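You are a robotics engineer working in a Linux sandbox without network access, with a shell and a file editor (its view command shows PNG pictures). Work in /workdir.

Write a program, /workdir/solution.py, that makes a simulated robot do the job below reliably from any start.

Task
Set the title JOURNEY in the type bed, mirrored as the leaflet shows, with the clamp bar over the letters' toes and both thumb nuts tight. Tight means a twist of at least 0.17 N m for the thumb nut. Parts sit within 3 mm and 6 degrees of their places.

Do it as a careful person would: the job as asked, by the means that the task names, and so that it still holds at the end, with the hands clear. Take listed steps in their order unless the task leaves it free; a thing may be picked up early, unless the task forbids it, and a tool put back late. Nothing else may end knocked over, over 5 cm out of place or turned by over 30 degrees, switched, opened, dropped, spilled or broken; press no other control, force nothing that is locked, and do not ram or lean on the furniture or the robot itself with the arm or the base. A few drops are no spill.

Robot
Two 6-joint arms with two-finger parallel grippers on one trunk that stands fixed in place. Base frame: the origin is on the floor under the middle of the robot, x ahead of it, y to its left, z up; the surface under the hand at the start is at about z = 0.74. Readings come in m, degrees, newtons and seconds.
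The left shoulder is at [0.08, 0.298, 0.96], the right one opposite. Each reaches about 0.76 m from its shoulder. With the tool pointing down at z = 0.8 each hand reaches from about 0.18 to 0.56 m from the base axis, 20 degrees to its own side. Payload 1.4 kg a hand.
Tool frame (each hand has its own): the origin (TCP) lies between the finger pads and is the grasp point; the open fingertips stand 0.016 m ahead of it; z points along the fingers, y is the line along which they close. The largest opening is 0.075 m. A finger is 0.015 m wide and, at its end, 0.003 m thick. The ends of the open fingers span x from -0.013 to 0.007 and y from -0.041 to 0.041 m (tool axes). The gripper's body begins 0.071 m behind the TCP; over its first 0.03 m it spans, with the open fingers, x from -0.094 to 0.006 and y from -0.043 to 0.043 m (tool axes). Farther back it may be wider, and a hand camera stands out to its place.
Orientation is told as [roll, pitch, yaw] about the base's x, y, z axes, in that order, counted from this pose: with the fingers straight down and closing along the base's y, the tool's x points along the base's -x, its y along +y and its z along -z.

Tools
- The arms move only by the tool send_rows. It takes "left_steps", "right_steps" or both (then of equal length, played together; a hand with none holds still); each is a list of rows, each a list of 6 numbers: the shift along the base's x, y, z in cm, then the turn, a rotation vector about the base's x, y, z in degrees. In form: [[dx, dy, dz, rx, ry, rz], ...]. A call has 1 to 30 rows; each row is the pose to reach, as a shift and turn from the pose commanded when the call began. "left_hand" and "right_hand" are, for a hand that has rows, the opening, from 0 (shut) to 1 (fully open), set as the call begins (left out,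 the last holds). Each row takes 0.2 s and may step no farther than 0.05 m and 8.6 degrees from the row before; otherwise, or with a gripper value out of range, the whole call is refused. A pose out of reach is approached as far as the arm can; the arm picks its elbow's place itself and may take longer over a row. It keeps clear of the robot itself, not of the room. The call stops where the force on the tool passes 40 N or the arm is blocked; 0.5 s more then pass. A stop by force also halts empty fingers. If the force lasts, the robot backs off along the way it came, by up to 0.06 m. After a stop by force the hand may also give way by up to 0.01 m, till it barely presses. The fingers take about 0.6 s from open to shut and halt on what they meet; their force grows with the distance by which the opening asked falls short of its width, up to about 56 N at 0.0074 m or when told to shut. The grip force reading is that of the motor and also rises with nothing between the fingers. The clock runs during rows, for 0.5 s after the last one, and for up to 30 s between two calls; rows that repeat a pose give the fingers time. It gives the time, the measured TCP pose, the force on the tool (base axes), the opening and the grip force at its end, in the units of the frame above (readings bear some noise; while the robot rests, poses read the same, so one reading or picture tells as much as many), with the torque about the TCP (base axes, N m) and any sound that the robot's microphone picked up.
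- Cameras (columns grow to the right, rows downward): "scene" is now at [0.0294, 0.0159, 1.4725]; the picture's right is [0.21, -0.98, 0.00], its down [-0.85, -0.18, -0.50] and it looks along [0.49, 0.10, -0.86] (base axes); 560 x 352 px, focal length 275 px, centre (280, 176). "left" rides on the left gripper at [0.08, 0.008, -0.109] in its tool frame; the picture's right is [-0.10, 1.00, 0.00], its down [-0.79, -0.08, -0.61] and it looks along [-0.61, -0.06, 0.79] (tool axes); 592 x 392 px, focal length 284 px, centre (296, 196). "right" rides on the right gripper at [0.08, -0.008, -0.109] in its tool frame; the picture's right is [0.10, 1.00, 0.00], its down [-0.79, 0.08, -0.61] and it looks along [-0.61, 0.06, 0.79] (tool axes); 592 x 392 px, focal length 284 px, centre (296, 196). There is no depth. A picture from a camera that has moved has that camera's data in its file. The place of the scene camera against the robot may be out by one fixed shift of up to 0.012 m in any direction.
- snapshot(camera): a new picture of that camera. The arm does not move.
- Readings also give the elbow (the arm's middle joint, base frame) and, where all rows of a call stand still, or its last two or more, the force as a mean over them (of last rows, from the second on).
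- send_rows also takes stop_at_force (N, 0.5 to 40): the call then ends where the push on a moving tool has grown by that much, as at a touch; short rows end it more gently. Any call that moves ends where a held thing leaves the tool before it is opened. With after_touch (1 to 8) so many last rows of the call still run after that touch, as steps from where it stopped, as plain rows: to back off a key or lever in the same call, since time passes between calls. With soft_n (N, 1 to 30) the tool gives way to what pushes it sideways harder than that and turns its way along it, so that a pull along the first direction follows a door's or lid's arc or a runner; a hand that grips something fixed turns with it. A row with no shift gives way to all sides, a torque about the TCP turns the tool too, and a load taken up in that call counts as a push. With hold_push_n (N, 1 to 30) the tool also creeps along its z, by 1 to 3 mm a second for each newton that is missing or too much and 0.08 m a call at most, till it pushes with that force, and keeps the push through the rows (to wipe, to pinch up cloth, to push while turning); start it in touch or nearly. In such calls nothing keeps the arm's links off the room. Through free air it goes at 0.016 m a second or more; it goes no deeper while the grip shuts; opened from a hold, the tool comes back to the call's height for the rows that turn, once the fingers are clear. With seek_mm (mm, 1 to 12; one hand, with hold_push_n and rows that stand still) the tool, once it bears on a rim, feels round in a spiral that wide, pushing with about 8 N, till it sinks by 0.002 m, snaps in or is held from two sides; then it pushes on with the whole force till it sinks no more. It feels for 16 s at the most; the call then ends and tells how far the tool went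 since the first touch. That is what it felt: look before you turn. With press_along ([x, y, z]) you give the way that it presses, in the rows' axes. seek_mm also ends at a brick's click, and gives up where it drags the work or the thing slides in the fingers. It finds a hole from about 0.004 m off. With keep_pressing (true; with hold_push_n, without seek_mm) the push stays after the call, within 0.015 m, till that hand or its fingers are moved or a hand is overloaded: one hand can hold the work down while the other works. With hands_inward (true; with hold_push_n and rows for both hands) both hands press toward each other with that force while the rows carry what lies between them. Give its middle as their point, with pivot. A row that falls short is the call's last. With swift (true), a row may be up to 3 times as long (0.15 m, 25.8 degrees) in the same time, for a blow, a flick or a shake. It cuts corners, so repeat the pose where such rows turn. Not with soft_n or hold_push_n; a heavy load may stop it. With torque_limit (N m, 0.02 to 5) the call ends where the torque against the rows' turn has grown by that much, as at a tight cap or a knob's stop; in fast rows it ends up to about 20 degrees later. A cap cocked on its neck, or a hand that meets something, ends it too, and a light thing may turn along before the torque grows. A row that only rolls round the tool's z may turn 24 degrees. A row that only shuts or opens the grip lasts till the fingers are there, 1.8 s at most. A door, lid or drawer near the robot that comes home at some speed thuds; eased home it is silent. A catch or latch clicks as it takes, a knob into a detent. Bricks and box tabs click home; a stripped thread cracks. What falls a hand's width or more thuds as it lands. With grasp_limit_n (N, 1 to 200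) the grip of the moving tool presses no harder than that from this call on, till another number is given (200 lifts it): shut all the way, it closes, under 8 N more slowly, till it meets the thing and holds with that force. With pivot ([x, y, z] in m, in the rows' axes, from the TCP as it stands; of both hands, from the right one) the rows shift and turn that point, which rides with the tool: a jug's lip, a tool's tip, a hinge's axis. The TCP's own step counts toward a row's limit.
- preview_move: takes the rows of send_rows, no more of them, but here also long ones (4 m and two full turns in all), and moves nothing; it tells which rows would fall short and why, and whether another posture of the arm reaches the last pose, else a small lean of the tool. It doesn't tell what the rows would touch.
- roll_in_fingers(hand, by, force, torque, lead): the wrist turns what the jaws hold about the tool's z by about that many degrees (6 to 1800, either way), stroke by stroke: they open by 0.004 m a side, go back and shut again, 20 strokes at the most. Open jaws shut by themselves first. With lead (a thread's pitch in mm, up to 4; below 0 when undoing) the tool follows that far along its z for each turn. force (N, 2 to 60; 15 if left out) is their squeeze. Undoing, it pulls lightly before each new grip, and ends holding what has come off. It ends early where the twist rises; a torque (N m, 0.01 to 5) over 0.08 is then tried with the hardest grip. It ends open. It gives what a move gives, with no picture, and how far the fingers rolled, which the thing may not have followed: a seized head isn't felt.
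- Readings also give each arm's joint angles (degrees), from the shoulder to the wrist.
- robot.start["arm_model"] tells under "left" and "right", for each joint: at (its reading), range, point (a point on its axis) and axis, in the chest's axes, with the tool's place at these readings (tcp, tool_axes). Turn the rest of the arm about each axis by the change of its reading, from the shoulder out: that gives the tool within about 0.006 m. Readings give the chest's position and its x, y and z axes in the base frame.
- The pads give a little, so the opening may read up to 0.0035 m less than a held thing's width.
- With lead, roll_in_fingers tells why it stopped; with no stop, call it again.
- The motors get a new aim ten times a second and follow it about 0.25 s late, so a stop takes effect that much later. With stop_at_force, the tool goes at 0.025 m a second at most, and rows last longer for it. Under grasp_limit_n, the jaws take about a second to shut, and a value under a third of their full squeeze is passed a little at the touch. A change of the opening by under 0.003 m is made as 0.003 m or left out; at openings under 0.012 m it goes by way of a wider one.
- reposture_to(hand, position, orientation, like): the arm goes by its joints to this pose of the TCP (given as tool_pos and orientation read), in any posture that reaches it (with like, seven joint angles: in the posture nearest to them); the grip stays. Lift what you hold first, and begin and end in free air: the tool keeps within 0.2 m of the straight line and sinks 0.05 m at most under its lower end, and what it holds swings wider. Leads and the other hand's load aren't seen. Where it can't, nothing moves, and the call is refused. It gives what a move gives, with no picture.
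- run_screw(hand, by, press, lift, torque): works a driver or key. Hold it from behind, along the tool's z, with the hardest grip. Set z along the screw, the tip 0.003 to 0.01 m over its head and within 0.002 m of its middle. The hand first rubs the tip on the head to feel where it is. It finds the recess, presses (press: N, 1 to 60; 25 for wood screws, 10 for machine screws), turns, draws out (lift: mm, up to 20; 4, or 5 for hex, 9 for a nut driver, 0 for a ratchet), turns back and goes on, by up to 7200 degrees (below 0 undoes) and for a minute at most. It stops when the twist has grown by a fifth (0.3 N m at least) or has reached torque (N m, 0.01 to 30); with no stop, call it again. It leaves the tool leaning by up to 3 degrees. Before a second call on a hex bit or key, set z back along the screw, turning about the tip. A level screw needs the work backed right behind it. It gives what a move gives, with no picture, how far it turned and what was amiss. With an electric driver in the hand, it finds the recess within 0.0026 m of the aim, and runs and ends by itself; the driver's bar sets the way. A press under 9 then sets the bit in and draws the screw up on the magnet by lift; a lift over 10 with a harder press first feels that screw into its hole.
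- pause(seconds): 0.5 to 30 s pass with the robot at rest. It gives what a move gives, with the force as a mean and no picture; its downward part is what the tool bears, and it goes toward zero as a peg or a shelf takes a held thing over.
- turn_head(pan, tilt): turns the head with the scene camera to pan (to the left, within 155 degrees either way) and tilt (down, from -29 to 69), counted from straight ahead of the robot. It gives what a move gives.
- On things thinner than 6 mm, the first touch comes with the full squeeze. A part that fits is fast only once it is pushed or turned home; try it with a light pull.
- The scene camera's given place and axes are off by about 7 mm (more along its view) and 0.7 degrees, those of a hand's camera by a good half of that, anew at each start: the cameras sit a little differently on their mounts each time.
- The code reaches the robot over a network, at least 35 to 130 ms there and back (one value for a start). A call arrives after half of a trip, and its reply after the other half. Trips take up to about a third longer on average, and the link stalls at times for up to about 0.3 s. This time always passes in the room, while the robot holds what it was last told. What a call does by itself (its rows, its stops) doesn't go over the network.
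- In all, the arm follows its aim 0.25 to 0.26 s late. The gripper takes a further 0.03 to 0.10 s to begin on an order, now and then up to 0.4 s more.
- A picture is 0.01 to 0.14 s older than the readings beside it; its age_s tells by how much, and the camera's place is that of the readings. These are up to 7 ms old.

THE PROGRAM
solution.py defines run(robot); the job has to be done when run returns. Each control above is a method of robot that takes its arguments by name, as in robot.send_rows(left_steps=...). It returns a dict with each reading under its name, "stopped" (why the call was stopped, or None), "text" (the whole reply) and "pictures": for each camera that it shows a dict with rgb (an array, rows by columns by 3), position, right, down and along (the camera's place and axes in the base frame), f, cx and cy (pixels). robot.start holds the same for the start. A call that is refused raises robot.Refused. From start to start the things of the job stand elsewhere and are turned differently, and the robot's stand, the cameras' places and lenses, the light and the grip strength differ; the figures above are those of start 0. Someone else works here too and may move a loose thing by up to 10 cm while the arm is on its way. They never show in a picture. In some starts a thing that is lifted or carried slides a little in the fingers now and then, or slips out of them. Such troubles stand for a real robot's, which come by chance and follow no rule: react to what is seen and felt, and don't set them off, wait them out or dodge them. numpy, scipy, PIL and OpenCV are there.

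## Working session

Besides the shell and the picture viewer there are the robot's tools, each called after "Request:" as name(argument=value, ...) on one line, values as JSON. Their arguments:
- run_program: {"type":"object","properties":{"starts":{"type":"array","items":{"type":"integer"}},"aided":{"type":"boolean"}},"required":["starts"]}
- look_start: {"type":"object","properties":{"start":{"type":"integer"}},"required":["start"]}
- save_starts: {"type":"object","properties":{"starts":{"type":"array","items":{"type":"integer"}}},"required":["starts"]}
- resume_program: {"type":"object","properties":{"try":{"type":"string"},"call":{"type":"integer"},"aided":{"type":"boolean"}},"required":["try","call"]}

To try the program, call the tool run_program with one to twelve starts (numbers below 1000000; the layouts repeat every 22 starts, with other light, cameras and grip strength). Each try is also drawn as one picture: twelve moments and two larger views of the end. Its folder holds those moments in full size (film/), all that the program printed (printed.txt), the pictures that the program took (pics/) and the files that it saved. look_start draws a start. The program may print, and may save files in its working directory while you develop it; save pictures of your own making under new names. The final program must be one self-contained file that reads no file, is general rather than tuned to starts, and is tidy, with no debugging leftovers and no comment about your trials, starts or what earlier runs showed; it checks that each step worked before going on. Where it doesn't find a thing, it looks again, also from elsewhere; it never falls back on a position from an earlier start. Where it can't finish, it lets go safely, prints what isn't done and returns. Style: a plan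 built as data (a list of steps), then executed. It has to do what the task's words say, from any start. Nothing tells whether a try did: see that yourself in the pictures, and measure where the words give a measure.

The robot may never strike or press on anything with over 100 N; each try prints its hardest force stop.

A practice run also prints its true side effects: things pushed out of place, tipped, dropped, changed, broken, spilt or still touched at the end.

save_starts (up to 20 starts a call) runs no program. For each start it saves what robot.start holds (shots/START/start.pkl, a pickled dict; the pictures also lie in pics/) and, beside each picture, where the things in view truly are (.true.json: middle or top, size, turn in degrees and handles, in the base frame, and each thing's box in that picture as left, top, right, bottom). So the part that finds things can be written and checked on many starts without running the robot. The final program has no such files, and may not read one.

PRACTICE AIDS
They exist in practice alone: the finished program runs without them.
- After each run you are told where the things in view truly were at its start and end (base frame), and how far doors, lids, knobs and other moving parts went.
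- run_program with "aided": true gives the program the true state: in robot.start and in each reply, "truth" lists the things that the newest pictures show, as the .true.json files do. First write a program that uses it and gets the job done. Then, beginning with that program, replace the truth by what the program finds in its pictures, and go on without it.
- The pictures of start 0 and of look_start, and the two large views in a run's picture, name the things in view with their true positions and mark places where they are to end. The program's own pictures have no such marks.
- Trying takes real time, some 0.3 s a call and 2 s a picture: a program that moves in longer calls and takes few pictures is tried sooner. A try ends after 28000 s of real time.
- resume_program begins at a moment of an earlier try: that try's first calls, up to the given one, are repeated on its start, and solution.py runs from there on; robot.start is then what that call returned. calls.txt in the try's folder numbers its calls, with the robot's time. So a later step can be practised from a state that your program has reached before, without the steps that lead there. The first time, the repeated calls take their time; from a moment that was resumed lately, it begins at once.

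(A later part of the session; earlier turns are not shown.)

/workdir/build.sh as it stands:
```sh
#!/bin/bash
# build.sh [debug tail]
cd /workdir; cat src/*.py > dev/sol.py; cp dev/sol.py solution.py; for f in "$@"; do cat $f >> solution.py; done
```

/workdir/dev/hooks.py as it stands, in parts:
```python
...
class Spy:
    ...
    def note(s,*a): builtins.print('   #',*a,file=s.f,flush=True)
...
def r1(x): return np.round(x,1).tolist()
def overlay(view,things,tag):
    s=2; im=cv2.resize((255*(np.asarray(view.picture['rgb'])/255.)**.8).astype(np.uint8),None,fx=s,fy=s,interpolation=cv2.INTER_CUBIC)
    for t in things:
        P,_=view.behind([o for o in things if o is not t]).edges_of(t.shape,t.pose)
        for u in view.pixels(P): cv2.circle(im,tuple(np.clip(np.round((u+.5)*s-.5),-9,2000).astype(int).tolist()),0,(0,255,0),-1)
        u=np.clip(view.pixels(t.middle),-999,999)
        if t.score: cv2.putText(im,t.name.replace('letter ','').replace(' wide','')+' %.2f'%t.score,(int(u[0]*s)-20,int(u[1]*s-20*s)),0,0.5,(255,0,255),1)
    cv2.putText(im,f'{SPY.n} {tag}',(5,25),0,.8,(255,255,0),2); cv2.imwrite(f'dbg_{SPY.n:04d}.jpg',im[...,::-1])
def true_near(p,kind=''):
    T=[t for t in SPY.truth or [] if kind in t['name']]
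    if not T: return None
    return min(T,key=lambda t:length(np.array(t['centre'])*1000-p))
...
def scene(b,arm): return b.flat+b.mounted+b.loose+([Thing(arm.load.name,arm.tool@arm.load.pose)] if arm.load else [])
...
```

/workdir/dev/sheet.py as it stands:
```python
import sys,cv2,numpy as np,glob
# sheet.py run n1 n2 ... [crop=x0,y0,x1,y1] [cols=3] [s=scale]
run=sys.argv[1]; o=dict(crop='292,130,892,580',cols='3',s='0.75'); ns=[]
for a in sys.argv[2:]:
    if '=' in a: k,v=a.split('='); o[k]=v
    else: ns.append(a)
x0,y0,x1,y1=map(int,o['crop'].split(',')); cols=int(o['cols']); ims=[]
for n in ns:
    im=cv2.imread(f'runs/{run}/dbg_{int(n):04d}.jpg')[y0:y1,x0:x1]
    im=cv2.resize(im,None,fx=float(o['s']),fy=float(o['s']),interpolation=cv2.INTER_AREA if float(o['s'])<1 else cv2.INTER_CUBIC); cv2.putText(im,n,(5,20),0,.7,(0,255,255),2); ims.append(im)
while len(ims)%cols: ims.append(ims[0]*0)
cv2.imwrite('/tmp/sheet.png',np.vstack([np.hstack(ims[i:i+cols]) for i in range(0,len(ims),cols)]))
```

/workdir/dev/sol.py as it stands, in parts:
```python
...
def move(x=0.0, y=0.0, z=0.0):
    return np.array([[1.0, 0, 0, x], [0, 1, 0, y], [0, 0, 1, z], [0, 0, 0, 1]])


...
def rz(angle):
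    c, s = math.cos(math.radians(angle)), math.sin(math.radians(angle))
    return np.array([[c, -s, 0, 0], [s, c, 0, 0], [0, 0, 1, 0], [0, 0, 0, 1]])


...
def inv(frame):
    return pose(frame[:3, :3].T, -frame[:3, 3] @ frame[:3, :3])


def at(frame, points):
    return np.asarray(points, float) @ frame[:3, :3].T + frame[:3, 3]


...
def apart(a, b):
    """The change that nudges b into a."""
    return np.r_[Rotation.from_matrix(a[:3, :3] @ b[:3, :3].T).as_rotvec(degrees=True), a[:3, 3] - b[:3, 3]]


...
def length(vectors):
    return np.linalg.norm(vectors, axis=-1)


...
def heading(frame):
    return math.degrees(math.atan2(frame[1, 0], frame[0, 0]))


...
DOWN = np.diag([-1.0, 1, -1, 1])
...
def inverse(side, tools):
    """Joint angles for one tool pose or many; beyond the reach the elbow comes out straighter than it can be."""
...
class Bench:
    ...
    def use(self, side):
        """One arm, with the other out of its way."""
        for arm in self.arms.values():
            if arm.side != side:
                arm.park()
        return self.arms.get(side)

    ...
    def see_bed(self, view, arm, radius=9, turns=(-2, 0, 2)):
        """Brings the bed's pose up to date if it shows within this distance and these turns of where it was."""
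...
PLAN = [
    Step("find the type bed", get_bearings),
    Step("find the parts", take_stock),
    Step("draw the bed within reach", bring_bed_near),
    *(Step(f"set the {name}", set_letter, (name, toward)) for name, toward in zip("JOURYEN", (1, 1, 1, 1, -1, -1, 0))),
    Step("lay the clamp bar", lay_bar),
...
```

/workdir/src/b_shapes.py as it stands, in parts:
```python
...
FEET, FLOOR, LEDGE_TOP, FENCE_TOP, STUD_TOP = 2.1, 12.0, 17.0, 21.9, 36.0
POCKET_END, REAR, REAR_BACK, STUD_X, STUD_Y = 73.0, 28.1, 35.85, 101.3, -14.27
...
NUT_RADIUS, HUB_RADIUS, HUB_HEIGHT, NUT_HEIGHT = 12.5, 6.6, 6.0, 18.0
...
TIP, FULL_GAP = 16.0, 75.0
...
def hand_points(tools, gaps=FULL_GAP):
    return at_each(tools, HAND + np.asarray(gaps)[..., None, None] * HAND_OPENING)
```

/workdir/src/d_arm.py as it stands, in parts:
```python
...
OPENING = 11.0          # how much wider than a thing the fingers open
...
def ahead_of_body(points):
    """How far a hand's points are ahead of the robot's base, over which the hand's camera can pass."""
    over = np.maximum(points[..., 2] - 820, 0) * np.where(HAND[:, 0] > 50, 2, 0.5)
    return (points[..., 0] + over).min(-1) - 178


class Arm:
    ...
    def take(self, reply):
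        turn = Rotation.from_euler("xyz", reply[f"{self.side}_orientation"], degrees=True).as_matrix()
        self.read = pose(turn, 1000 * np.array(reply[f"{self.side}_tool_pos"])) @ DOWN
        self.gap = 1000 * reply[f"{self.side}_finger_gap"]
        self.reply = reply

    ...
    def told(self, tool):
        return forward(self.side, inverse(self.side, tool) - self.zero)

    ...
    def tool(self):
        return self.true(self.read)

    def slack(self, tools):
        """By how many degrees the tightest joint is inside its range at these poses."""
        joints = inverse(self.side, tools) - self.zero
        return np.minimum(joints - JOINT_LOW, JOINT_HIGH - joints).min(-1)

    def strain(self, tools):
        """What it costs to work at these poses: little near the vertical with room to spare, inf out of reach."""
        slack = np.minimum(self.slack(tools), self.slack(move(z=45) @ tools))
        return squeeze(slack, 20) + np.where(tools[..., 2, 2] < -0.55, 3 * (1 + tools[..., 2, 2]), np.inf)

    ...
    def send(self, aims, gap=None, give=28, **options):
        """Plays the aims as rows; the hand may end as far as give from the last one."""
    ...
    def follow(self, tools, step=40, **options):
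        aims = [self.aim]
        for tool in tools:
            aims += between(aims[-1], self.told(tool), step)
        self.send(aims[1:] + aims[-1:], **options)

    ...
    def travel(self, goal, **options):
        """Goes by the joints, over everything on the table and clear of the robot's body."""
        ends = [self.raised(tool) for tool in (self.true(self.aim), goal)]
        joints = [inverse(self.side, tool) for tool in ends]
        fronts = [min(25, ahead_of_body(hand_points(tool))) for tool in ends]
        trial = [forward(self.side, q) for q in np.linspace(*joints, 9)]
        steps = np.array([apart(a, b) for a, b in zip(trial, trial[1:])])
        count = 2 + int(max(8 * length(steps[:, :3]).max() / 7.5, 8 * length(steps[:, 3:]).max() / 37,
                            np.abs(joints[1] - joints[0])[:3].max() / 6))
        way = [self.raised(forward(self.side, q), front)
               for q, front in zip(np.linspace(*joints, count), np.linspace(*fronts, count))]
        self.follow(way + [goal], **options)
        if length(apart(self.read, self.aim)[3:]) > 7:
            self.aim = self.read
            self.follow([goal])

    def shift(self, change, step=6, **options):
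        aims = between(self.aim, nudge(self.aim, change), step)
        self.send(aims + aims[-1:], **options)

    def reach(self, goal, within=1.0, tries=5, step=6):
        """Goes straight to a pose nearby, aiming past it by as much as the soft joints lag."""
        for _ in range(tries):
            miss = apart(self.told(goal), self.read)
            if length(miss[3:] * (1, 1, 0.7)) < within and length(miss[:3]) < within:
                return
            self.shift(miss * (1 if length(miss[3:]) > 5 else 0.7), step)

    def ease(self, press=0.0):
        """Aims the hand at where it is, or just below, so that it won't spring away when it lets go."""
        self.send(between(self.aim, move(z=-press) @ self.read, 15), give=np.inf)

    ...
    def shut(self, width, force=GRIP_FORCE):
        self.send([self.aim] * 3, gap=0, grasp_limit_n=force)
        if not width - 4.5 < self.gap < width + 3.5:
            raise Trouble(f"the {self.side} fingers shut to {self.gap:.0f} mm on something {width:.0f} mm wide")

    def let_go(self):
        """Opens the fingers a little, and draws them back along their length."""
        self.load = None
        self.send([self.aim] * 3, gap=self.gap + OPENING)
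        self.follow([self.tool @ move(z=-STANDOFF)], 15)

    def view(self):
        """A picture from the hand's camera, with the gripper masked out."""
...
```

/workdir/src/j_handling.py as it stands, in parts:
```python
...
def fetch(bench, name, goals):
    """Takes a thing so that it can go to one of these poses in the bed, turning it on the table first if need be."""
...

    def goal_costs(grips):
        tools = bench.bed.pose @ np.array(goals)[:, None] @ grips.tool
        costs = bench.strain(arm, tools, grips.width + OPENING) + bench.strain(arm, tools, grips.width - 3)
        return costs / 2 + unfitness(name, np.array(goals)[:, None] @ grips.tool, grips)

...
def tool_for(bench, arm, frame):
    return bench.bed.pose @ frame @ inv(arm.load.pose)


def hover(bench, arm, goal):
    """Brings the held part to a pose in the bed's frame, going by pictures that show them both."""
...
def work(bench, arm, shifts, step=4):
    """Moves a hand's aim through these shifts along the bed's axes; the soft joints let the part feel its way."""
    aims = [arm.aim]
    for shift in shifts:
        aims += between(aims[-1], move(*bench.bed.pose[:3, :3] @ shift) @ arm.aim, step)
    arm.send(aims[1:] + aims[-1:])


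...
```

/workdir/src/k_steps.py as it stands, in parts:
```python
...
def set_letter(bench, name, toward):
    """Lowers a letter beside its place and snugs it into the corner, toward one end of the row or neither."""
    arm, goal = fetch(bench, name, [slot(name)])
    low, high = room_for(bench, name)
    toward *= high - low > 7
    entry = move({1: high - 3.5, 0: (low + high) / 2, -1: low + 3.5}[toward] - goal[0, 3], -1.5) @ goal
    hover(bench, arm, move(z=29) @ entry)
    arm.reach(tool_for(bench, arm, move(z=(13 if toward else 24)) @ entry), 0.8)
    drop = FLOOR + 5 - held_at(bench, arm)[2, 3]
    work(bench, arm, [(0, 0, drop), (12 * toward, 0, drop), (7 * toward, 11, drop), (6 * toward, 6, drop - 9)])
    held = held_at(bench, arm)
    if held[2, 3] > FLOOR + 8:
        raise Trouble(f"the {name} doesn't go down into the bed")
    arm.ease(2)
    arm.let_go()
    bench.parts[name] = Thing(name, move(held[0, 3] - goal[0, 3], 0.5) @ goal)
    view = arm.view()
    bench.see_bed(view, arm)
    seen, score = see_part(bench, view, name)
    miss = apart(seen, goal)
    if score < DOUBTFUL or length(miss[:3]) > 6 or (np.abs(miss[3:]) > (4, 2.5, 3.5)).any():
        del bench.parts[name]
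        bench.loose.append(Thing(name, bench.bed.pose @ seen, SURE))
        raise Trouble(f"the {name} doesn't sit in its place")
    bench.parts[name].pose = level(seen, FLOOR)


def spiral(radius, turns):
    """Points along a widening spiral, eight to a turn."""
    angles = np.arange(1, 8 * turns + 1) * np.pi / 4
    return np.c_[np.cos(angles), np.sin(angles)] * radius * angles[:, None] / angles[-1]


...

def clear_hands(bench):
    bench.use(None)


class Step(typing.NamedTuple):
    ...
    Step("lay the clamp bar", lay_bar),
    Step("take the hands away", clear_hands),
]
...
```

View /tmp/sheet.png

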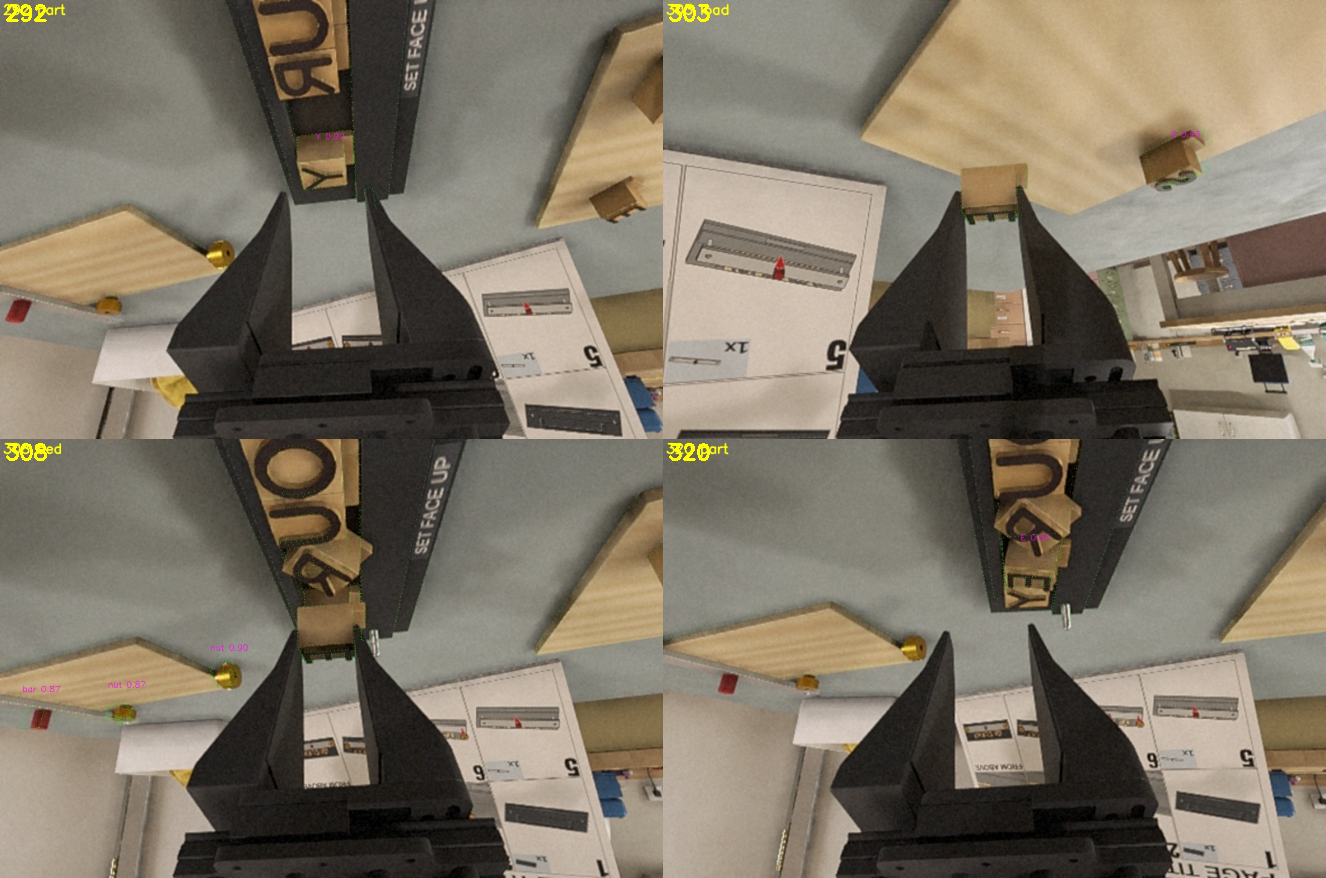

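```bash
cd /workdir && python3 - <<'EOF'
p='src/d_arm.py'; s=open(p).read()
a=s.index("        self.follow(way + [goal], **options)"); b=s.index("    def shift(")
s=s[:a]+'''        self.follow(way[:1] + way, **options)
        if length(apart(self.read, self.aim)[3:]) > 12:
            self.aim = self.read
        if length(apart(self.told(goal), self.aim)[3:]) > 1:
            self.follow([goal], 15)

'''+s[b:]
s=s.replace('''    def let_go(self):''','''    def twist(self, degrees, **options):
        """Turns what is between the fingers clockwise, stroke by stroke, and ends open."""
        self.take(self.robot.roll_in_fingers(hand=self.side, by=degrees, **options))
        self.aim, self.load = self.read, None

    def let_go(self):''')
open(p,'w').write(s)
p='src/j_handling.py'; s=open(p).read()
s=s.replace('''    def goal_costs(grips):
        tools = bench.bed.pose @ np.array(goals)[:, None] @ grips.tool
        costs = bench.strain(arm, tools, grips.width + OPENING) + bench.strain(arm, tools, grips.width - 3)
''','''    def goal_costs(grips):
        tools = bench.bed.pose @ np.array(goals)[:, None] @ grips.tool
        costs = sum(bench.strain(arm, tools, grips.width + opening, thing) for opening in (OPENING, -3))
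''')
open(p,'w').write(s)
p='src/k_steps.py'; s=open(p).read()
s=s.replace("hover(bench, arm, move(z=29) @ entry)","hover(bench, arm, move(z=32) @ entry)")
s=s.replace('''def clear_hands(''','''def fit_nut(bench, end):
    stud = move(end * STUD_X, STUD_Y, STUD_TOP)
    arm, goal = fetch(bench, "nut", [stud @ rz(turn) for turn in range(0, 360, 15)])
    hover(bench, arm, move(z=16) @ goal)
    hover(bench, arm, move(z=6) @ goal)
    arm.reach(tool_for(bench, arm, move(z=3) @ goal), 0.6, 8)
    work(bench, arm, [(0, 0, -8)], 2)
    work(bench, arm, [(0, 0, -3)], 2)
    work(bench, arm, [(x, y, 0) for x, y in spiral(8, 3)] + [(0, 0, 0)], 9)
    overlay(arm.view(), scene(bench, arm), "on")
    arm.ease(3)
    for _ in range(4):
        arm.twist(1080, lead=1, torque=0.3)
        SPY.note(arm.reply["text"], r1(inv(bench.bed.pose) @ arm.tool))
        overlay(arm.view(), scene(bench, arm), "on")
    arm.let_go()


def clear_hands(''')
s=s.replace('''    Step("take the hands away"''','''    *(Step("fit a thumb nut", fit_nut, (end,)) for end in (1, -1)),
    Step("take the hands away"''')
open(p,'w').write(s)
p='dev/hooks.py'; s=open(p).read()
s=s.replace("    cv2.putText(im,f'{SPY.n} {tag}'","""    pickle.dump(dict(n=SPY.n,tag=tag,pic={**view.picture,'rgb':cv2.imencode('.png',np.asarray(view.picture['rgb']))[1]},cam=view.camera,free=np.packbits(view.free),things=[(t.name,t.pose,t.score) for t in things],truth=SPY.truth),open('views.pkl','ab'))
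    cv2.putText(im,f'{SPY.n} {tag}'""")
open(p,'w').write(s)
EOF
ls runs/018_start44/*.pkl | tail -3
cat > /tmp/opt.py <<'EOF'
STEPS=[11]
RESUME='/workdir/runs/018_start44/step11_call289.pkl'
EOF
./build.sh dev/hooks.py /tmp/opt.py
```

```text
runs/018_start44/step10_call261.pkl
runs/018_start44/step11_call289.pkl
runs/018_start44/step99_call290.pkl
```

Request:
resume_program(try="018_start44", call=289, aided=true)

```text
start 44: the program ran to its end; ended at 837 s after 34 calls; force stops 0; side effects: none; picture: runs/019_start44/film.png
truly, at the start (base frame, m): type bed middle [0.434, 0.05, 0.758], turned -65.0 degrees; wood letter middle [0.388, 0.272, 0.756], turned 68.0 degrees; wood letter middle [0.305, 0.268, 0.752], turned 107.0 degrees; wood letter middle [0.511, 0.282, 0.76], turned -59.0 degrees; wood letter middle [0.556, 0.197, 0.76], turned 49.0 degrees; wood letter middle [0.341, 0.376, 0.752], turned 146.0 degrees; wood letter middle [0.55, 0.334, 0.76], turned -140.0 degrees; wood letter middle [0.589, 0.26, 0.76], turned 14.0 degrees; clamp bar middle [0.44, -0.123, 0.763], turned 2.0 degrees; thumb nut middle [0.525, -0.168, 0.757], turned 100.0 degrees; clamp board middle [0.465, -0.232, 0.744], turned -90.0 degrees; spare letter middle [0.497, 0.35, 0.76], turned -87.0 degrees; spare letter middle [0.433, 0.23, 0.76], turned -96.0 degrees; letter board middle [0.5, 0.29, 0.744], turned -90.0 degrees
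truly, at the end (base frame, m): type bed middle [0.338, 0.033, 0.758], turned -65.0 degrees; wood letter middle [0.373, -0.018, 0.764], turned -65.0 degrees; wood letter middle [0.366, -0.001, 0.764], turned -65.0 degrees; wood letter middle [0.357, 0.019, 0.764], turned -65.0 degrees; wood letter middle [0.348, 0.037, 0.764], turned -65.0 degrees; wood letter middle [0.34, 0.056, 0.764], turned -65.0 degrees; wood letter middle [0.332, 0.074, 0.764], turned -65.0 degrees; wood letter middle [0.323, 0.092, 0.764], turned -65.0 degrees; clamp bar middle [0.324, 0.028, 0.772], turned -66.0 degrees; thumb nut middle [0.367, -0.064, 0.778], turned 26.0 degrees; clamp board middle [0.465, -0.232, 0.744], turned -90.0 degrees; spare letter middle [0.433, 0.23, 0.76], turned -96.0 degrees; title leaflet middle [0.729, -0.018, 0.873], turned -89.0 degrees; spare letter middle [0.497, 0.35, 0.76], turned -87.0 degrees; letter board middle [0.5, 0.29, 0.744], turned -90.0 degrees
end; wall 401 cpu 5
```

```bash
cd /workdir && grep -v "^left_\|^chest\|^head\|elbow\|joint angles" runs/019_start44/trace.txt | cut -c1-330 | tail -75; ls runs/019_start44/*.jpg
```

```text
   # load nut 0.87 change [-0.0, -0.1, 0.0, -0.1, -0.1, 0.2] gap 23.9 z 800.3 [0.368, -0.063, 0.802]
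   # bed True 0.8 [323.0, 31.4, 740.2] -65.76 0.08 ([0.338, 0.033, 0.758], -65.0) ('load in bed', [0.5, 0.1, 89.5, 100.9, -11.3, 51.1])
301 send_rows 2r[-0.18, -0.1, 0.06, -0.32, 0.05, 0.36] [0.3628, -0.052, 0.8145] [-0.5, 1.2, -1.4] 0.0239 
   # reach miss [-0.0, 0.3, 0.0, 0.4, -0.7, -1.6] lag [-0.1, -0.2, 0.2, -0.6, 0.8, 2.5]
302 snapshot camera=right 
   # load nut 0.85 change [-0.0, -0.3, 0.0, -0.2, 0.0, 0.2] gap 23.9 z 799.4 [0.366, -0.066, 0.801]
   # bed True 0.79 [322.2, 31.3, 740.8] -65.74 0.07 ([0.338, 0.033, 0.758], -65.0) ('load in bed', [0.2, 0.0, 90.0, 102.3, -13.4, 49.5])
303 send_rows 3r[-0.12, 0.07, -0.76, -0.13, 0.04, -0.03] [0.3624, -0.0509, 0.8105] [0.3, 0.3, -0.2] 0.0239 
304 send_rows 2r[-0.06, -0.03, -0.25, -0.18, 0.22, -0.09] [0.3605, -0.0515, 0.807] [0.1, 0.3, -0.1] 0.0239 
   # reach miss [-0.1, 0.2, 0.1, -1.1, -0.2, 0.1] lag [-0.1, -0.2, 0.0, 0.0, 0.8, -0.1]
305 snapshot camera=right 
   # load nut 0.78 change [0.0, -0.2, -0.0, 0.1, 0.0, -0.2] gap 23.9 z 792.3 [0.364, -0.065, 0.794]
   # bed True 0.79 [322.5, 31.7, 740.2] -65.63 0.09 ([0.338, 0.033, 0.758], -65.0) ('load in bed', [-0.1, -0.1, 90.0, 101.2, -16.1, 43.1])
306 send_rows 2r[0.13, 0.04, -0.29, 0.09, 0.01, -0.0] [0.3611, -0.0518, 0.8048] [-0.8, -0.4, -1.8] 0.0239 
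307 send_rows 2r[0.08, 0.06, -0.14, 0.21, -0.08, 0.07] [0.3628, -0.0501, 0.8024] [0.4, 0.0, -0.5] 0.0239 
308 send_rows 2r[-0.04, -0.06, 0.03, -0.13, 0.3, 0.06] [0.3623, -0.0506, 0.8032] [-0.8, 0.2, 0.0] 0.0239 
   # reach miss [0.0, -0.1, 0.1, 0.0, 0.3, 0.3] lag [-0.1, 0.1, 0.0, -0.1, 0.4, -0.2]
309 send_rows 5r[-0.0, 0.0, -0.8, 0.0, 0.0, 0.0] [0.3634, -0.0503, 0.7973] [1.0, 0.1, 0.2] 0.0239 
   # held [0.2, 0.2, -89.9, 101.3, -13.0, 33.4] lag [-0.2, 0.2, 0.0, -1.2, 0.2, -2.3]
310 send_rows 3r[-0.0, 0.0, -0.3, 0.0, 0.0, 0.0] [0.3635, -0.0502, 0.797] [-0.2, -1.0, 1.2] 0.0239 
   # held [0.2, 0.2, -89.9, 101.2, -12.9, 33.1] lag [-0.2, 0.2, 0.0, -1.3, 0.1, -5.0]
311 send_rows 26r[0.0, 0.0, 0.0, 0.0, 0.0, 0.0] [0.3635, -0.0506, 0.793] [-0.2, -0.9, -0.4] 0.0238 
   # held [0.1, 0.1, -89.9, 101.6, -13.1, 29.1] lag [-0.1, 0.2, 0.0, -1.3, 0.5, -1.0]
312 snapshot camera=right 
313 send_rows 1r[0.13, -0.05, -0.2, 0.15, -0.16, -0.04] [0.3639, -0.0505, 0.793] [0.2, -0.2, 2.0] 0.0238 
314 roll_in_fingers hand=right by=1080 lead=1 torque=0.3 [0.365, -0.0499, 0.7911] [-0.1, -0.3, -0.7] 0.075 fingers rolled: 121.0 | strokes: 4
   # time_s: 601.2
right_tool_pos: [0.365, -0.0499, 0.7911]
right_orientation: [4.1, 2.5, -84.0]
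right_contact_force: [-0.1, -0.3, -0.7]
right_mean force: [-0.03, 0.3, 0.03]
right_torque: [-0.04, -0.03, 0.03]
right_finger_gap: 0.075
right_gripper_force: 0.1
fingers rolled: 121.0
strokes: 4 [[-0.9, 0.3, -0.0, 100.5], [0.3, 0.9, 0.0, -13.1], [0.0, -0.0, -1.0, 45.1], [0.0, 0.0, 0.0, 1.0]]
315 snapshot camera=right 
316 roll_in_fingers hand=right by=1080 lead=1 torque=0.3 [0.3668, -0.0545, 0.789] [0.3, -0.3, 1.3] 0.0747 fingers rolled: 227.0 | strokes: 3
   # time_s: 665.5
right_tool_pos: [0.3668, -0.0545, 0.789]
right_orientation: [4.1, 0.7, -62.1]
right_contact_force: [0.3, -0.3, 1.3]
right_mean force: [0.11, 0.07, 0.55]
right_torque: [0.01, 0.01, 0.03]
right_finger_gap: 0.0747
right_gripper_force: 0.0
fingers rolled: 227.0
strokes: 3 [[-1.0, -0.0, -0.0, 104.8], [-0.0, 1.0, -0.0, -13.5], [0.0, -0.0, -1.0, 44.5], [0.0, 0.0, 0.0, 1.0]]
317 snapshot camera=right 
318 roll_in_fingers hand=right by=1080 lead=1 torque=0.3 [0.365, -0.052, 0.7822] [0.7, -0.4, 0.6] 0.075 fingers rolled: 61.0 | strokes: 2
   # time_s: 729.2
right_tool_pos: [0.365, -0.052, 0.7822]
right_orientation: [3.0, 2.2, -79.3]
right_contact_force: [0.7, -0.4, 0.6]
right_mean force: [0.08, -0.55, 0.13]
right_torque: [0.01, -0.01, 0.02]
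right_finger_gap: 0.075
right_gripper_force: 0.0
fingers rolled: 61.0
strokes: 2 [[-1.0, 0.3, -0.0, 102.2], [0.3, 1.0, -0.0, -14.1], [0.0, -0.0, -1.0, 37.0], [0.0, 0.0, 0.0, 1.0]]
319 snapshot camera=right 
320 roll_in_fingers hand=right by=1080 lead=1 torque=0.3 [0.3658, -0.0504, 0.779] [-1.3, 0.2, 0.2] 0.0749 fingers rolled: 161.0 | strokes: 4
   # time_s: 833.5
right_tool_pos: [0.3658, -0.0504, 0.779]
right_orientation: [1.5, 2.1, -79.1]
right_contact_force: [-1.3, 0.2, 0.2]
right_mean force: [-0.16, -0.34, 0.02]
right_torque: [0.0, 0.03, 0.01]
right_finger_gap: 0.0749
right_gripper_force: 0.0
fingers rolled: 161.0
strokes: 4 [[-1.0, 0.3, -0.0, 101.0], [0.3, 1.0, -0.0, -12.7], [0.0, -0.1, -1.0, 34.2], [0.0, 0.0, 0.0, 1.0]]
321 snapshot camera=right 
322 send_rows 3r[0.0, 0.0, 0.0, 0.0, 0.0, 0.0] right_hand=1.0 [0.3658, -0.0503, 0.7791] [0.2, -1.0, 0.8] 0.0749 
323 send_rows 5r[0.2, -0.05, 4.52, -0.02, -0.01, -0.0] [0.3692, -0.0496, 0.8215] [-0.2, -0.2, 0.6] 0.0749 
runs/019_start44/dbg_0291.jpg
runs/019_start44/dbg_0297.jpg
runs/019_start44/dbg_0300.jpg
runs/019_start44/dbg_0302.jpg
runs/019_start44/dbg_0305.jpg
runs/019_start44/dbg_0312.jpg
runs/019_start44/dbg_0315.jpg
runs/019_start44/dbg_0317.jpg
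runs/019_start44/dbg_0319.jpg
runs/019_start44/dbg_0321.jpg
```

```bash
cd /workdir && python3 dev/sheet.py 019_start44 305 312 315 317 319 321 crop=292,100,892,550
```

```text
(no output)
```

View /tmp/sheet.png

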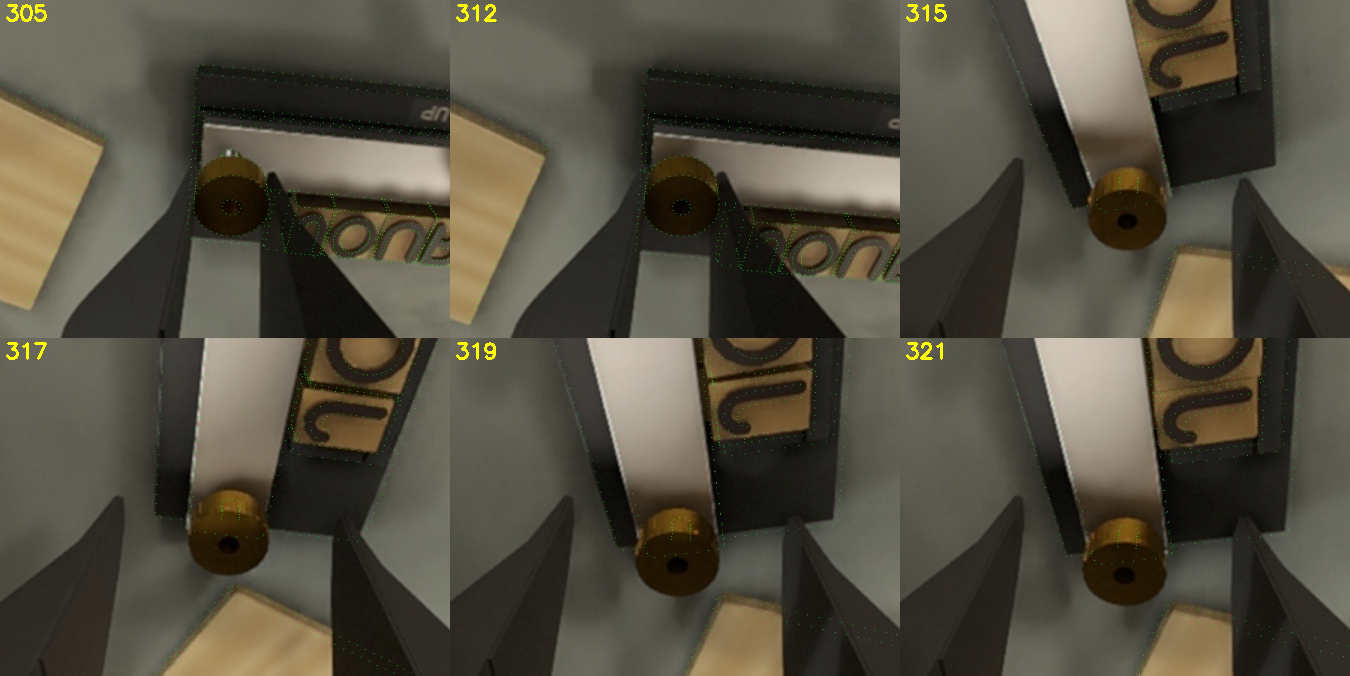

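```bash
cd /workdir && python3 - <<'EOF'
p='src/d_arm.py'; s=open(p).read()
a=s.index("    def twist("); b=s.index("    def let_go(")
s=s[:a]+s[b:]
open(p,'w').write(s)
p='src/k_steps.py'; s=open(p).read()
a=s.index("def fit_nut("); b=s.index("def clear_hands(")
s=s[:a]+'''def stud(end, height):
    return move(end * STUD_X, STUD_Y, height)


def put_nut(bench, end):
    arm, goal = fetch(bench, "nut", [stud(end, STUD_TOP) @ rz(turn) for turn in range(0, 360, 15)])
    hover(bench, arm, move(z=16) @ goal)
    hover(bench, arm, move(z=6) @ goal)
    arm.reach(tool_for(bench, arm, move(z=3) @ goal), 0.6, 8)
    work(bench, arm, [(0, 0, -8)], 2)
    work(bench, arm, [(0, 0, -3)], 2)
    work(bench, arm, [(x, y, 0) for x, y in spiral(8, 3)] + [(0, 0, 0)], 9)
    work(bench, arm, [(0, 0, -3)], 2)
    arm.ease(2)
    arm.let_go()


def stroke_round(bench, arm, end):
    """The longest clockwise sweep of the hand round a stud, as poses in the bed's frame."""
    tools = np.array([stud(end, 34 + TIP) @ rz(-turn) @ DOWN for turn in np.arange(0, 720, 7.5)])
    points = hand_points(bench.bed.pose @ tools, 2 * NUT_RADIUS + OPENING)
    runs, _ = ndimage.label((arm.slack(bench.bed.pose @ tools) > 4) & (ahead_of_body(points) > 6))
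    return tools[runs == 1 + np.bincount(runs, minlength=2)[1:].argmax()]


def tighten(bench, end):
    arm, width = bench.use("right"), 2 * NUT_RADIUS
    sweep = stroke_round(bench, arm, end)
    SPY.note('sweep', len(sweep))
    arm.travel(move(z=30) @ bench.bed.pose @ sweep[0], gap=width + OPENING)
    bench.see_bed(arm.view(), arm)
    tools = bench.bed.pose @ sweep
    arm.reach(tools[0])
    for i in range(14):
        arm.shut(width, 8)
        arm.follow(move(z=-3) @ tools)
        SPY.note('twist', arm.reply["right_torque"], 'lag', r1(apart(arm.aim, arm.read)), 'q6', r1(inverse('right', arm.aim) - inverse('right', arm.read)), arm.reply['right_gripper_force'])
        twist = arm.reply["right_torque"][2]
        arm.ease()
        arm.send([arm.aim] * 2, gap=width + OPENING)
        view = arm.view(); overlay(view, scene(bench, arm), 'on'); SPY.note('truth', true_near(arm.tool[:3, 3], 'nut'))
        if twist > 0.15 and i > 10: break
        arm.follow(tools[::-1])
    arm.let_go()


'''+s[b:]
s=s.replace('''    *(Step("fit a thumb nut", fit_nut, (end,)) for end in (1, -1)),
''','''    Step("put on a thumb nut", put_nut, (1,)),
    Step("tighten it", tighten, (1,)),
    Step("put on a thumb nut", put_nut, (-1,)),
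    Step("tighten it", tighten, (-1,)),
''')
open(p,'w').write(s)
EOF
cat > /tmp/opt.py <<'EOF'
STEPS=[11,12]
RESUME='/workdir/runs/018_start44/step11_call289.pkl'
EOF
./build.sh dev/hooks.py /tmp/opt.py
```

```text
(no output)
```

Request:
resume_program(try="018_start44", call=289, aided=true)

```text
start 44: the program ran to its end; ended at 888 s after 213 calls; force stops 0; side effects: none; picture: runs/020_start44/film.png
truly, at the start (base frame, m): type bed middle [0.434, 0.05, 0.758], turned -65.0 degrees; wood letter middle [0.388, 0.272, 0.756], turned 68.0 degrees; wood letter middle [0.305, 0.268, 0.752], turned 107.0 degrees; wood letter middle [0.511, 0.282, 0.76], turned -59.0 degrees; wood letter middle [0.556, 0.197, 0.76], turned 49.0 degrees; wood letter middle [0.341, 0.376, 0.752], turned 146.0 degrees; wood letter middle [0.55, 0.334, 0.76], turned -140.0 degrees; wood letter middle [0.589, 0.26, 0.76], turned 14.0 degrees; clamp bar middle [0.44, -0.123, 0.763], turned 2.0 degrees; thumb nut middle [0.525, -0.168, 0.757], turned 100.0 degrees; clamp board middle [0.465, -0.232, 0.744], turned -90.0 degrees; spare letter middle [0.497, 0.35, 0.76], turned -87.0 degrees; spare letter middle [0.433, 0.23, 0.76], turned -96.0 degrees; letter board middle [0.5, 0.29, 0.744], turned -90.0 degrees
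truly, at the end (base frame, m): type bed middle [0.337, 0.033, 0.758], turned -66.0 degrees; wood letter middle [0.374, -0.02, 0.764], turned -66.0 degrees; wood letter middle [0.366, -0.003, 0.764], turned -66.0 degrees; wood letter middle [0.357, 0.017, 0.764], turned -66.0 degrees; wood letter middle [0.349, 0.035, 0.764], turned -66.0 degrees; wood letter middle [0.34, 0.055, 0.764], turned -66.0 degrees; wood letter middle [0.332, 0.074, 0.764], turned -66.0 degrees; wood letter middle [0.323, 0.092, 0.764], turned -66.0 degrees; clamp bar middle [0.324, 0.028, 0.772], turned -65.0 degrees; thumb nut middle [0.525, -0.168, 0.757], turned 100.0 degrees; thumb nut middle [0.366, -0.065, 0.774], turned -160.0 degrees; clamp board middle [0.465, -0.232, 0.744], turned -90.0 degrees; spare letter middle [0.433, 0.23, 0.76], turned -96.0 degrees; title leaflet middle [0.729, -0.018, 0.873], turned -89.0 degrees; spare letter middle [0.497, 0.35, 0.76], turned -87.0 degrees; letter board middle [0.5, 0.29, 0.744], turned -90.0 degrees
Trying to tighten it: the right arm was held up (stopped in row 11 (right hand): the held thing left the tool; the commanded pose is now the measured one). [427]
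Trying to tighten it: the right arm was held up (stopped in row 4 (right hand): the held thing left the tool; the commanded pose is now the measured one). [440]
Trying to tighten it: the right arm was held up (stopped in row 13 (right hand): the held thing left the tool; the commanded pose is now the measured one). [456]
Trying to tighten it: the right arm was held up (stopped in row 13 (right hand): the held thing left the tool; the commanded pose is now the measured one). [470]
Trying to tighten it: the right arm was held up (stopped in row 4 (right hand): the held thing left the tool; the commanded pose is now the measured one). [496]
NOT DONE tighten it [502]
end; wall 413 cpu 7
```

```bash
cd /workdir && grep "#" runs/020_start44/trace.txt | grep -v "reach miss" | sed "s/'name.*'centre'//; s/'size.*'yaw'//; s/'box.*//" | cut -c1-200 | tail -42; sed -n '/STEP 12/,$p' runs/020_start44/trace.txt | grep -v "#" | head -24 | cut -c1-220
```

```text
   # held [0.5, 0.7, -90.0, 100.2, -11.9, 34.8] lag [-0.2, 0.1, 0.1, -1.2, -0.3, -3.5]
   # held [-0.0, 0.7, -90.0, 101.3, -13.6, 30.5] lag [-0.3, -0.3, 0.1, -0.4, 1.5, 0.9]
   # held [0.2, 0.7, -90.0, 101.3, -13.3, 29.6] lag [-0.3, -0.2, 0.1, -0.6, 1.4, -1.2]
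   # STEP 12 tighten it
   # sweep 31
   # bed True 0.63 [321.5, 32.2, 738.7] -65.23 0.08 ([0.338, 0.033, 0.758], -65.0) 
   # twist [-0.07, 0.06, 0.02] lag [0.3, -0.1, -0.5, 0.4, 1.7, -0.0] q6 [0.1, 0.0, 0.0, -0.3, -0.2, 0.7] 6.9
   # truth {: [0.367, -0.064, 0.779], : -4.0, 'tilt': 0, 'foot_top_z': [0.77, 0.788]}
   # twist [-0.1, 0.08, 0.06] lag [0.6, 0.0, -0.3, -0.0, 2.1, -1.3] q6 [0.1, 0.2, 0.2, -0.7, -0.5, 0.4] 10.5
   # truth {: [0.367, -0.064, 0.779], : 131.0, 'tilt': 0, 'foot_top_z': [0.77, 0.788]}
   # twist [-0.07, -0.01, 0.0] lag [0.4, -0.1, -0.2, 0.3, 1.4, -0.2] q6 [0.0, -0.0, 0.2, -0.5, -0.3, 0.3] 11.5
   # truth {: [0.367, -0.064, 0.778], : -95.0, 'tilt': 0, 'foot_top_z': [0.769, 0.787]}
   # twist [-0.04, 0.04, 0.02] lag [0.7, -0.0, -0.2, 0.1, 2.3, 0.5] q6 [0.1, -0.1, 0.2, -0.5, -0.5, 0.3] 6.5
   # truth {: [0.367, -0.064, 0.777], : 41.0, 'tilt': 0, 'foot_top_z': [0.768, 0.786]}
   # twist [-0.03, -0.08, 0.04] lag [0.6, -0.1, -0.2, 0.1, 2.0, -0.1] q6 [0.1, -0.0, 0.2, -0.6, -0.4, 0.3] 6.3
   # truth {: [0.367, -0.064, 0.777], : 175.0, 'tilt': 0, 'foot_top_z': [0.768, 0.786]}
   # twist [-0.05, 0.07, 0.01] lag [0.6, -0.1, -0.1, 0.2, 2.0, -0.0] q6 [0.0, -0.0, 0.2, -0.5, -0.5, 0.2] 5.9
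   # truth {: [0.367, -0.064, 0.776], : -50.0, 'tilt': 0, 'foot_top_z': [0.767, 0.785]}
   # twist [-0.03, 0.04, 0.03] lag [0.6, -0.1, -0.5, 0.1, 1.7, 0.8] q6 [0.0, -0.2, 0.3, -0.4, -0.4, 0.6] 6.2
   # truth {: [0.367, -0.064, 0.776], : 86.0, 'tilt': 0, 'foot_top_z': [0.767, 0.785]}
   # twist [-0.02, 0.05, 0.06] lag [0.7, 0.1, -0.0, 0.3, 1.8, 1.2] q6 [-0.1, -0.1, -0.0, -0.2, -0.6, 0.0] 9.8
   # truth {: [0.367, -0.064, 0.775], : -140.0, 'tilt': 0, 'foot_top_z': [0.766, 0.784]}
   # twist [-0.1, 0.16, 0.06] lag [0.6, -0.2, -0.1, -0.9, 3.0, -0.0] q6 [0.3, -0.1, 0.4, -0.7, -0.4, 0.4] 11.0
   # truth {: [0.367, -0.064, 0.774], : -4.0, 'tilt': 0, 'foot_top_z': [0.765, 0.783]}
   # twist [-0.01, -0.01, 0.02] lag [2.2, 0.2, 0.5, -3.1, 10.6, 2.9] q6 [0.7, -0.3, 0.2, -1.0, -1.9, 0.4] 5.2
   # truth {: [0.367, -0.064, 0.774], : -152.0, 'tilt': 0, 'foot_top_z': [0.765, 0.783]}
   # PRINT Trying to tighten it: the right arm was held up (stopped in row 11 (right hand): the held thing left the tool; the commanded pose is now the measured one).
   # sweep 31
   # bed True 0.66 [321.6, 32.2, 738.9] -65.11 0.09 ([0.338, 0.033, 0.758], -65.0) 
   # PRINT Trying to tighten it: the right arm was held up (stopped in row 4 (right hand): the held thing left the tool; the commanded pose is now the measured one).
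   # sweep 31
   # bed True 0.65 [321.5, 32.5, 739.3] -65.2 0.08 ([0.337, 0.033, 0.758], -65.0) 
   # PRINT Trying to tighten it: the right arm was held up (stopped in row 13 (right hand): the held thing left the tool; the commanded pose is now the measured one).
   # sweep 31
   # bed True 0.66 [321.1, 32.3, 739.4] -65.28 0.09 ([0.337, 0.033, 0.758], -66.0) 
   # PRINT Trying to tighten it: the right arm was held up (stopped in row 13 (right hand): the held thing left the tool; the commanded pose is now the measured one).
   # sweep 31
   # bed True 0.65 [321.7, 31.6, 739.3] -65.42 0.11 ([0.337, 0.033, 0.758], -66.0) 
   # twist [-0.05, -0.01, 0.03] lag [-1.3, 0.1, -0.6, 0.6, 1.4, 1.1] q6 [0.7, 0.4, -1.4, 1.8, 1.2, 1.1] 10.5
   # truth {: [0.366, -0.065, 0.774], : -159.0, 'tilt': 0, 'foot_top_z': [0.765, 0.783]}
   # PRINT Trying to tighten it: the right arm was held up (stopped in row 4 (right hand): the held thing left the tool; the commanded pose is now the measured one).
   # PRINT NOT DONE tighten it
319 send_rows 15r[0.11, -1.43, -0.84, -6.68, -4.43, 91.8] right_hand=0.48 [0.3662, -0.0663, 0.8278] [-0.6, -0.5, -0.8] 0.0348 
320 send_rows 6r[-0.43, 1.78, -0.28, -2.3, -1.62, 35.33] right_hand=0.48 [0.3616, -0.0497, 0.8247] [0.3, -0.7, 0.2] 0.0348 
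321 snapshot camera=right 
322 send_rows 7r[0.0, 0.32, -3.01, 0.39, -0.46, 0.59] [0.3638, -0.0446, 0.7995] [-1.0, -0.4, 0.7] 0.0348 
323 send_rows 2r[-0.22, -0.19, -0.49, -0.6, 0.48, -0.15] [0.361, -0.0466, 0.7934] [-0.1, -0.3, 0.6] 0.0348 
324 send_rows 2r[0.05, 0.0, 0.08, -0.11, 0.02, -0.02] [0.3601, -0.0458, 0.7932] [-0.9, -0.8, -0.5] 0.0348 
325 send_rows 2r[0.11, -0.05, 0.1, 0.14, 0.05, -0.01] [0.3614, -0.046, 0.7941] [-0.5, 0.1, 0.3] 0.0348 
326 send_rows 3r[0.0, 0.0, 0.0, 0.0, 0.0, 0.0] grasp_limit_n=8 right_hand=0.0 [0.3605, -0.0461, 0.7935] [-0.8, -0.9, 0.5] 0.0238 
327 send_rows 15r[0.2, -0.2, -0.62, 6.53, 4.77, -104.69] [0.3653, -0.0496, 0.7885] [-2.3, -3.0, 0.5] 0.0232 
328 send_rows 15r[0.1, -0.21, 0.3, 7.51, 4.61, -112.13] [0.3636, -0.052, 0.7905] [-0.3, -0.9, 1.8] 0.023 
329 send_rows 2r[-0.0, 0.01, 0.04, 0.56, 0.29, -7.47] [0.3636, -0.0523, 0.7907] [0.6, -0.8, 1.8] 0.023 
330 send_rows 1r[-0.04, -0.17, 0.0, -0.28, 0.06, 0.52] [0.3636, -0.0525, 0.7908] [1.1, 0.8, -0.6] 0.023 
331 send_rows 2r[0.0, 0.0, 0.0, 0.0, 0.0, 0.0] right_hand=0.48 [0.3639, -0.0523, 0.7908] [0.2, -1.6, 0.1] 0.0359 
332 snapshot camera=right 
333 send_rows 15r[-0.04, 0.32, -0.06, -6.82, -4.05, 104.14] [0.3648, -0.049, 0.7911] [0.3, -1.1, 1.2] 0.0359 
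334 send_rows 15r[-0.16, 0.26, 0.41, -7.02, -5.37, 112.13] [0.3612, -0.0465, 0.7923] [1.8, 1.4, -1.0] 0.0359 
335 send_rows 2r[0.0, -0.0, 0.04, -0.48, -0.42, 7.47] [0.3612, -0.0465, 0.7926] [0.6, 0.1, -0.3] 0.0359 
336 send_rows 3r[0.0, 0.0, 0.0, 0.0, 0.0, 0.0] grasp_limit_n=8 right_hand=0.0 [0.3612, -0.0467, 0.7944] [-0.5, -0.5, 1.0] 0.0228 
337 send_rows 15r[0.14, -0.2, -0.74, 6.54, 5.13, -104.65] [0.3661, -0.0484, 0.7899] [1.3, 1.1, 1.2] 0.023 
338 send_rows 15r[0.1, -0.21, 0.3, 7.51, 4.61, -112.13] [0.3643, -0.0529, 0.7916] [-0.8, -0.7, -0.4] 0.0228 
339 send_rows 2r[-0.0, 0.01, 0.04, 0.56, 0.29, -7.47] [0.364, -0.0527, 0.792] [0.8, -0.1, 1.8] 0.0228 
340 send_rows 1r[0.0, -0.21, 0.13, -0.57, -0.04, 0.32] [0.3641, -0.0533, 0.7918] [-0.5, -0.4, 0.2] 0.0228 
341 send_rows 2r[0.0, 0.0, 0.0, 0.0, 0.0, 0.0] right_hand=0.48 [0.3639, -0.0529, 0.792] [-0.1, 1.1, -0.3] 0.0357 
342 snapshot camera=right 
```

```bash
cd /workdir && cat > /tmp/opt.py <<'EOF'
STEPS=[12]
RESUME='/workdir/runs/020_start44/step12_call318.pkl'
def tighten(bench,end):
    arm, width = bench.use("right"), 2 * NUT_RADIUS
    sweep = stroke_round(bench, arm, end)
    arm.travel(move(z=30) @ bench.bed.pose @ sweep[0], gap=width + OPENING)
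    bench.see_bed(arm.view(), arm)
    tools = bench.bed.pose @ sweep
    arm.reach(tools[0])
    def rep(tag):
        arm.view(); t=true_near(arm.tool[:3,3],'nut')
        SPY.note(tag,arm.reply["right_torque"], 'lag', r1(apart(arm.aim, arm.read)), 'head',round(heading(arm.read),1), 'grip',arm.reply['right_gripper_force'],arm.gap,t['centre'],t['yaw'],r1(at(inv(bench.bed.pose),arm.tool[:3,3])))
    for i in range(14):
        arm.shut(width, 15)
        try: arm.follow(move(z=-2) @ tools,torque_limit=0.12)
        except Trouble as e:
            SPY.note(e); rep('stop'); break
        arm.send([arm.aim] * 2, gap=width + OPENING)
        arm.follow(tools[::-1])
    for force in (15,30,200):
        arm.ease(); arm.send([arm.aim] * 2, gap=width + OPENING); rep('open')
        arm.follow(tools[15:16]); arm.reach(tools[15]); arm.shut(width,force); rep('shut')
        for k in range(14):
            arm.shift(np.r_[0,0,-1.5 if k<8 else -3,0,0,0]); rep(f'f{force}')
    arm.ease(); arm.let_go()
PLAN[12]=Step('t',tighten,(1,))
ATTEMPTS=1
EOF
./build.sh dev/hooks.py /tmp/opt.py
```

```text
(no output)
```

Request:
resume_program(try="020_start44", call=318, aided=true)

```text
start 44: the program ran to its end; ended at 817 s after 191 calls; force stops 0; side effects: none; picture: runs/021_start44/film.png
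truly, at the start (base frame, m): type bed middle [0.434, 0.05, 0.758], turned -65.0 degrees; wood letter middle [0.388, 0.272, 0.756], turned 68.0 degrees; wood letter middle [0.305, 0.268, 0.752], turned 107.0 degrees; wood letter middle [0.511, 0.282, 0.76], turned -59.0 degrees; wood letter middle [0.556, 0.197, 0.76], turned 49.0 degrees; wood letter middle [0.341, 0.376, 0.752], turned 146.0 degrees; wood letter middle [0.55, 0.334, 0.76], turned -140.0 degrees; wood letter middle [0.589, 0.26, 0.76], turned 14.0 degrees; clamp bar middle [0.44, -0.123, 0.763], turned 2.0 degrees; thumb nut middle [0.525, -0.168, 0.757], turned 100.0 degrees; clamp board middle [0.465, -0.232, 0.744], turned -90.0 degrees; spare letter middle [0.497, 0.35, 0.76], turned -87.0 degrees; spare letter middle [0.433, 0.23, 0.76], turned -96.0 degrees; letter board middle [0.5, 0.29, 0.744], turned -90.0 degrees
truly, at the end (base frame, m): type bed middle [0.337, 0.033, 0.758], turned -65.0 degrees; wood letter middle [0.374, -0.02, 0.764], turned -65.0 degrees; wood letter middle [0.367, -0.003, 0.764], turned -65.0 degrees; wood letter middle [0.358, 0.017, 0.764], turned -66.0 degrees; wood letter middle [0.349, 0.035, 0.764], turned -66.0 degrees; wood letter middle [0.34, 0.055, 0.764], turned -65.0 degrees; wood letter middle [0.332, 0.074, 0.764], turned -65.0 degrees; wood letter middle [0.323, 0.092, 0.764], turned -65.0 degrees; clamp bar middle [0.325, 0.029, 0.772], turned -65.0 degrees; thumb nut middle [0.525, -0.168, 0.757], turned 100.0 degrees; thumb nut middle [0.367, -0.064, 0.774], turned -177.0 degrees; clamp board middle [0.465, -0.232, 0.744], turned -90.0 degrees; spare letter middle [0.433, 0.23, 0.76], turned -96.0 degrees; title leaflet middle [0.729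, -0.018, 0.873], turned -89.0 degrees; spare letter middle [0.497, 0.35, 0.76], turned -87.0 degrees; letter board middle [0.5, 0.29, 0.744], turned -90.0 degrees
end; wall 422 cpu 2
```

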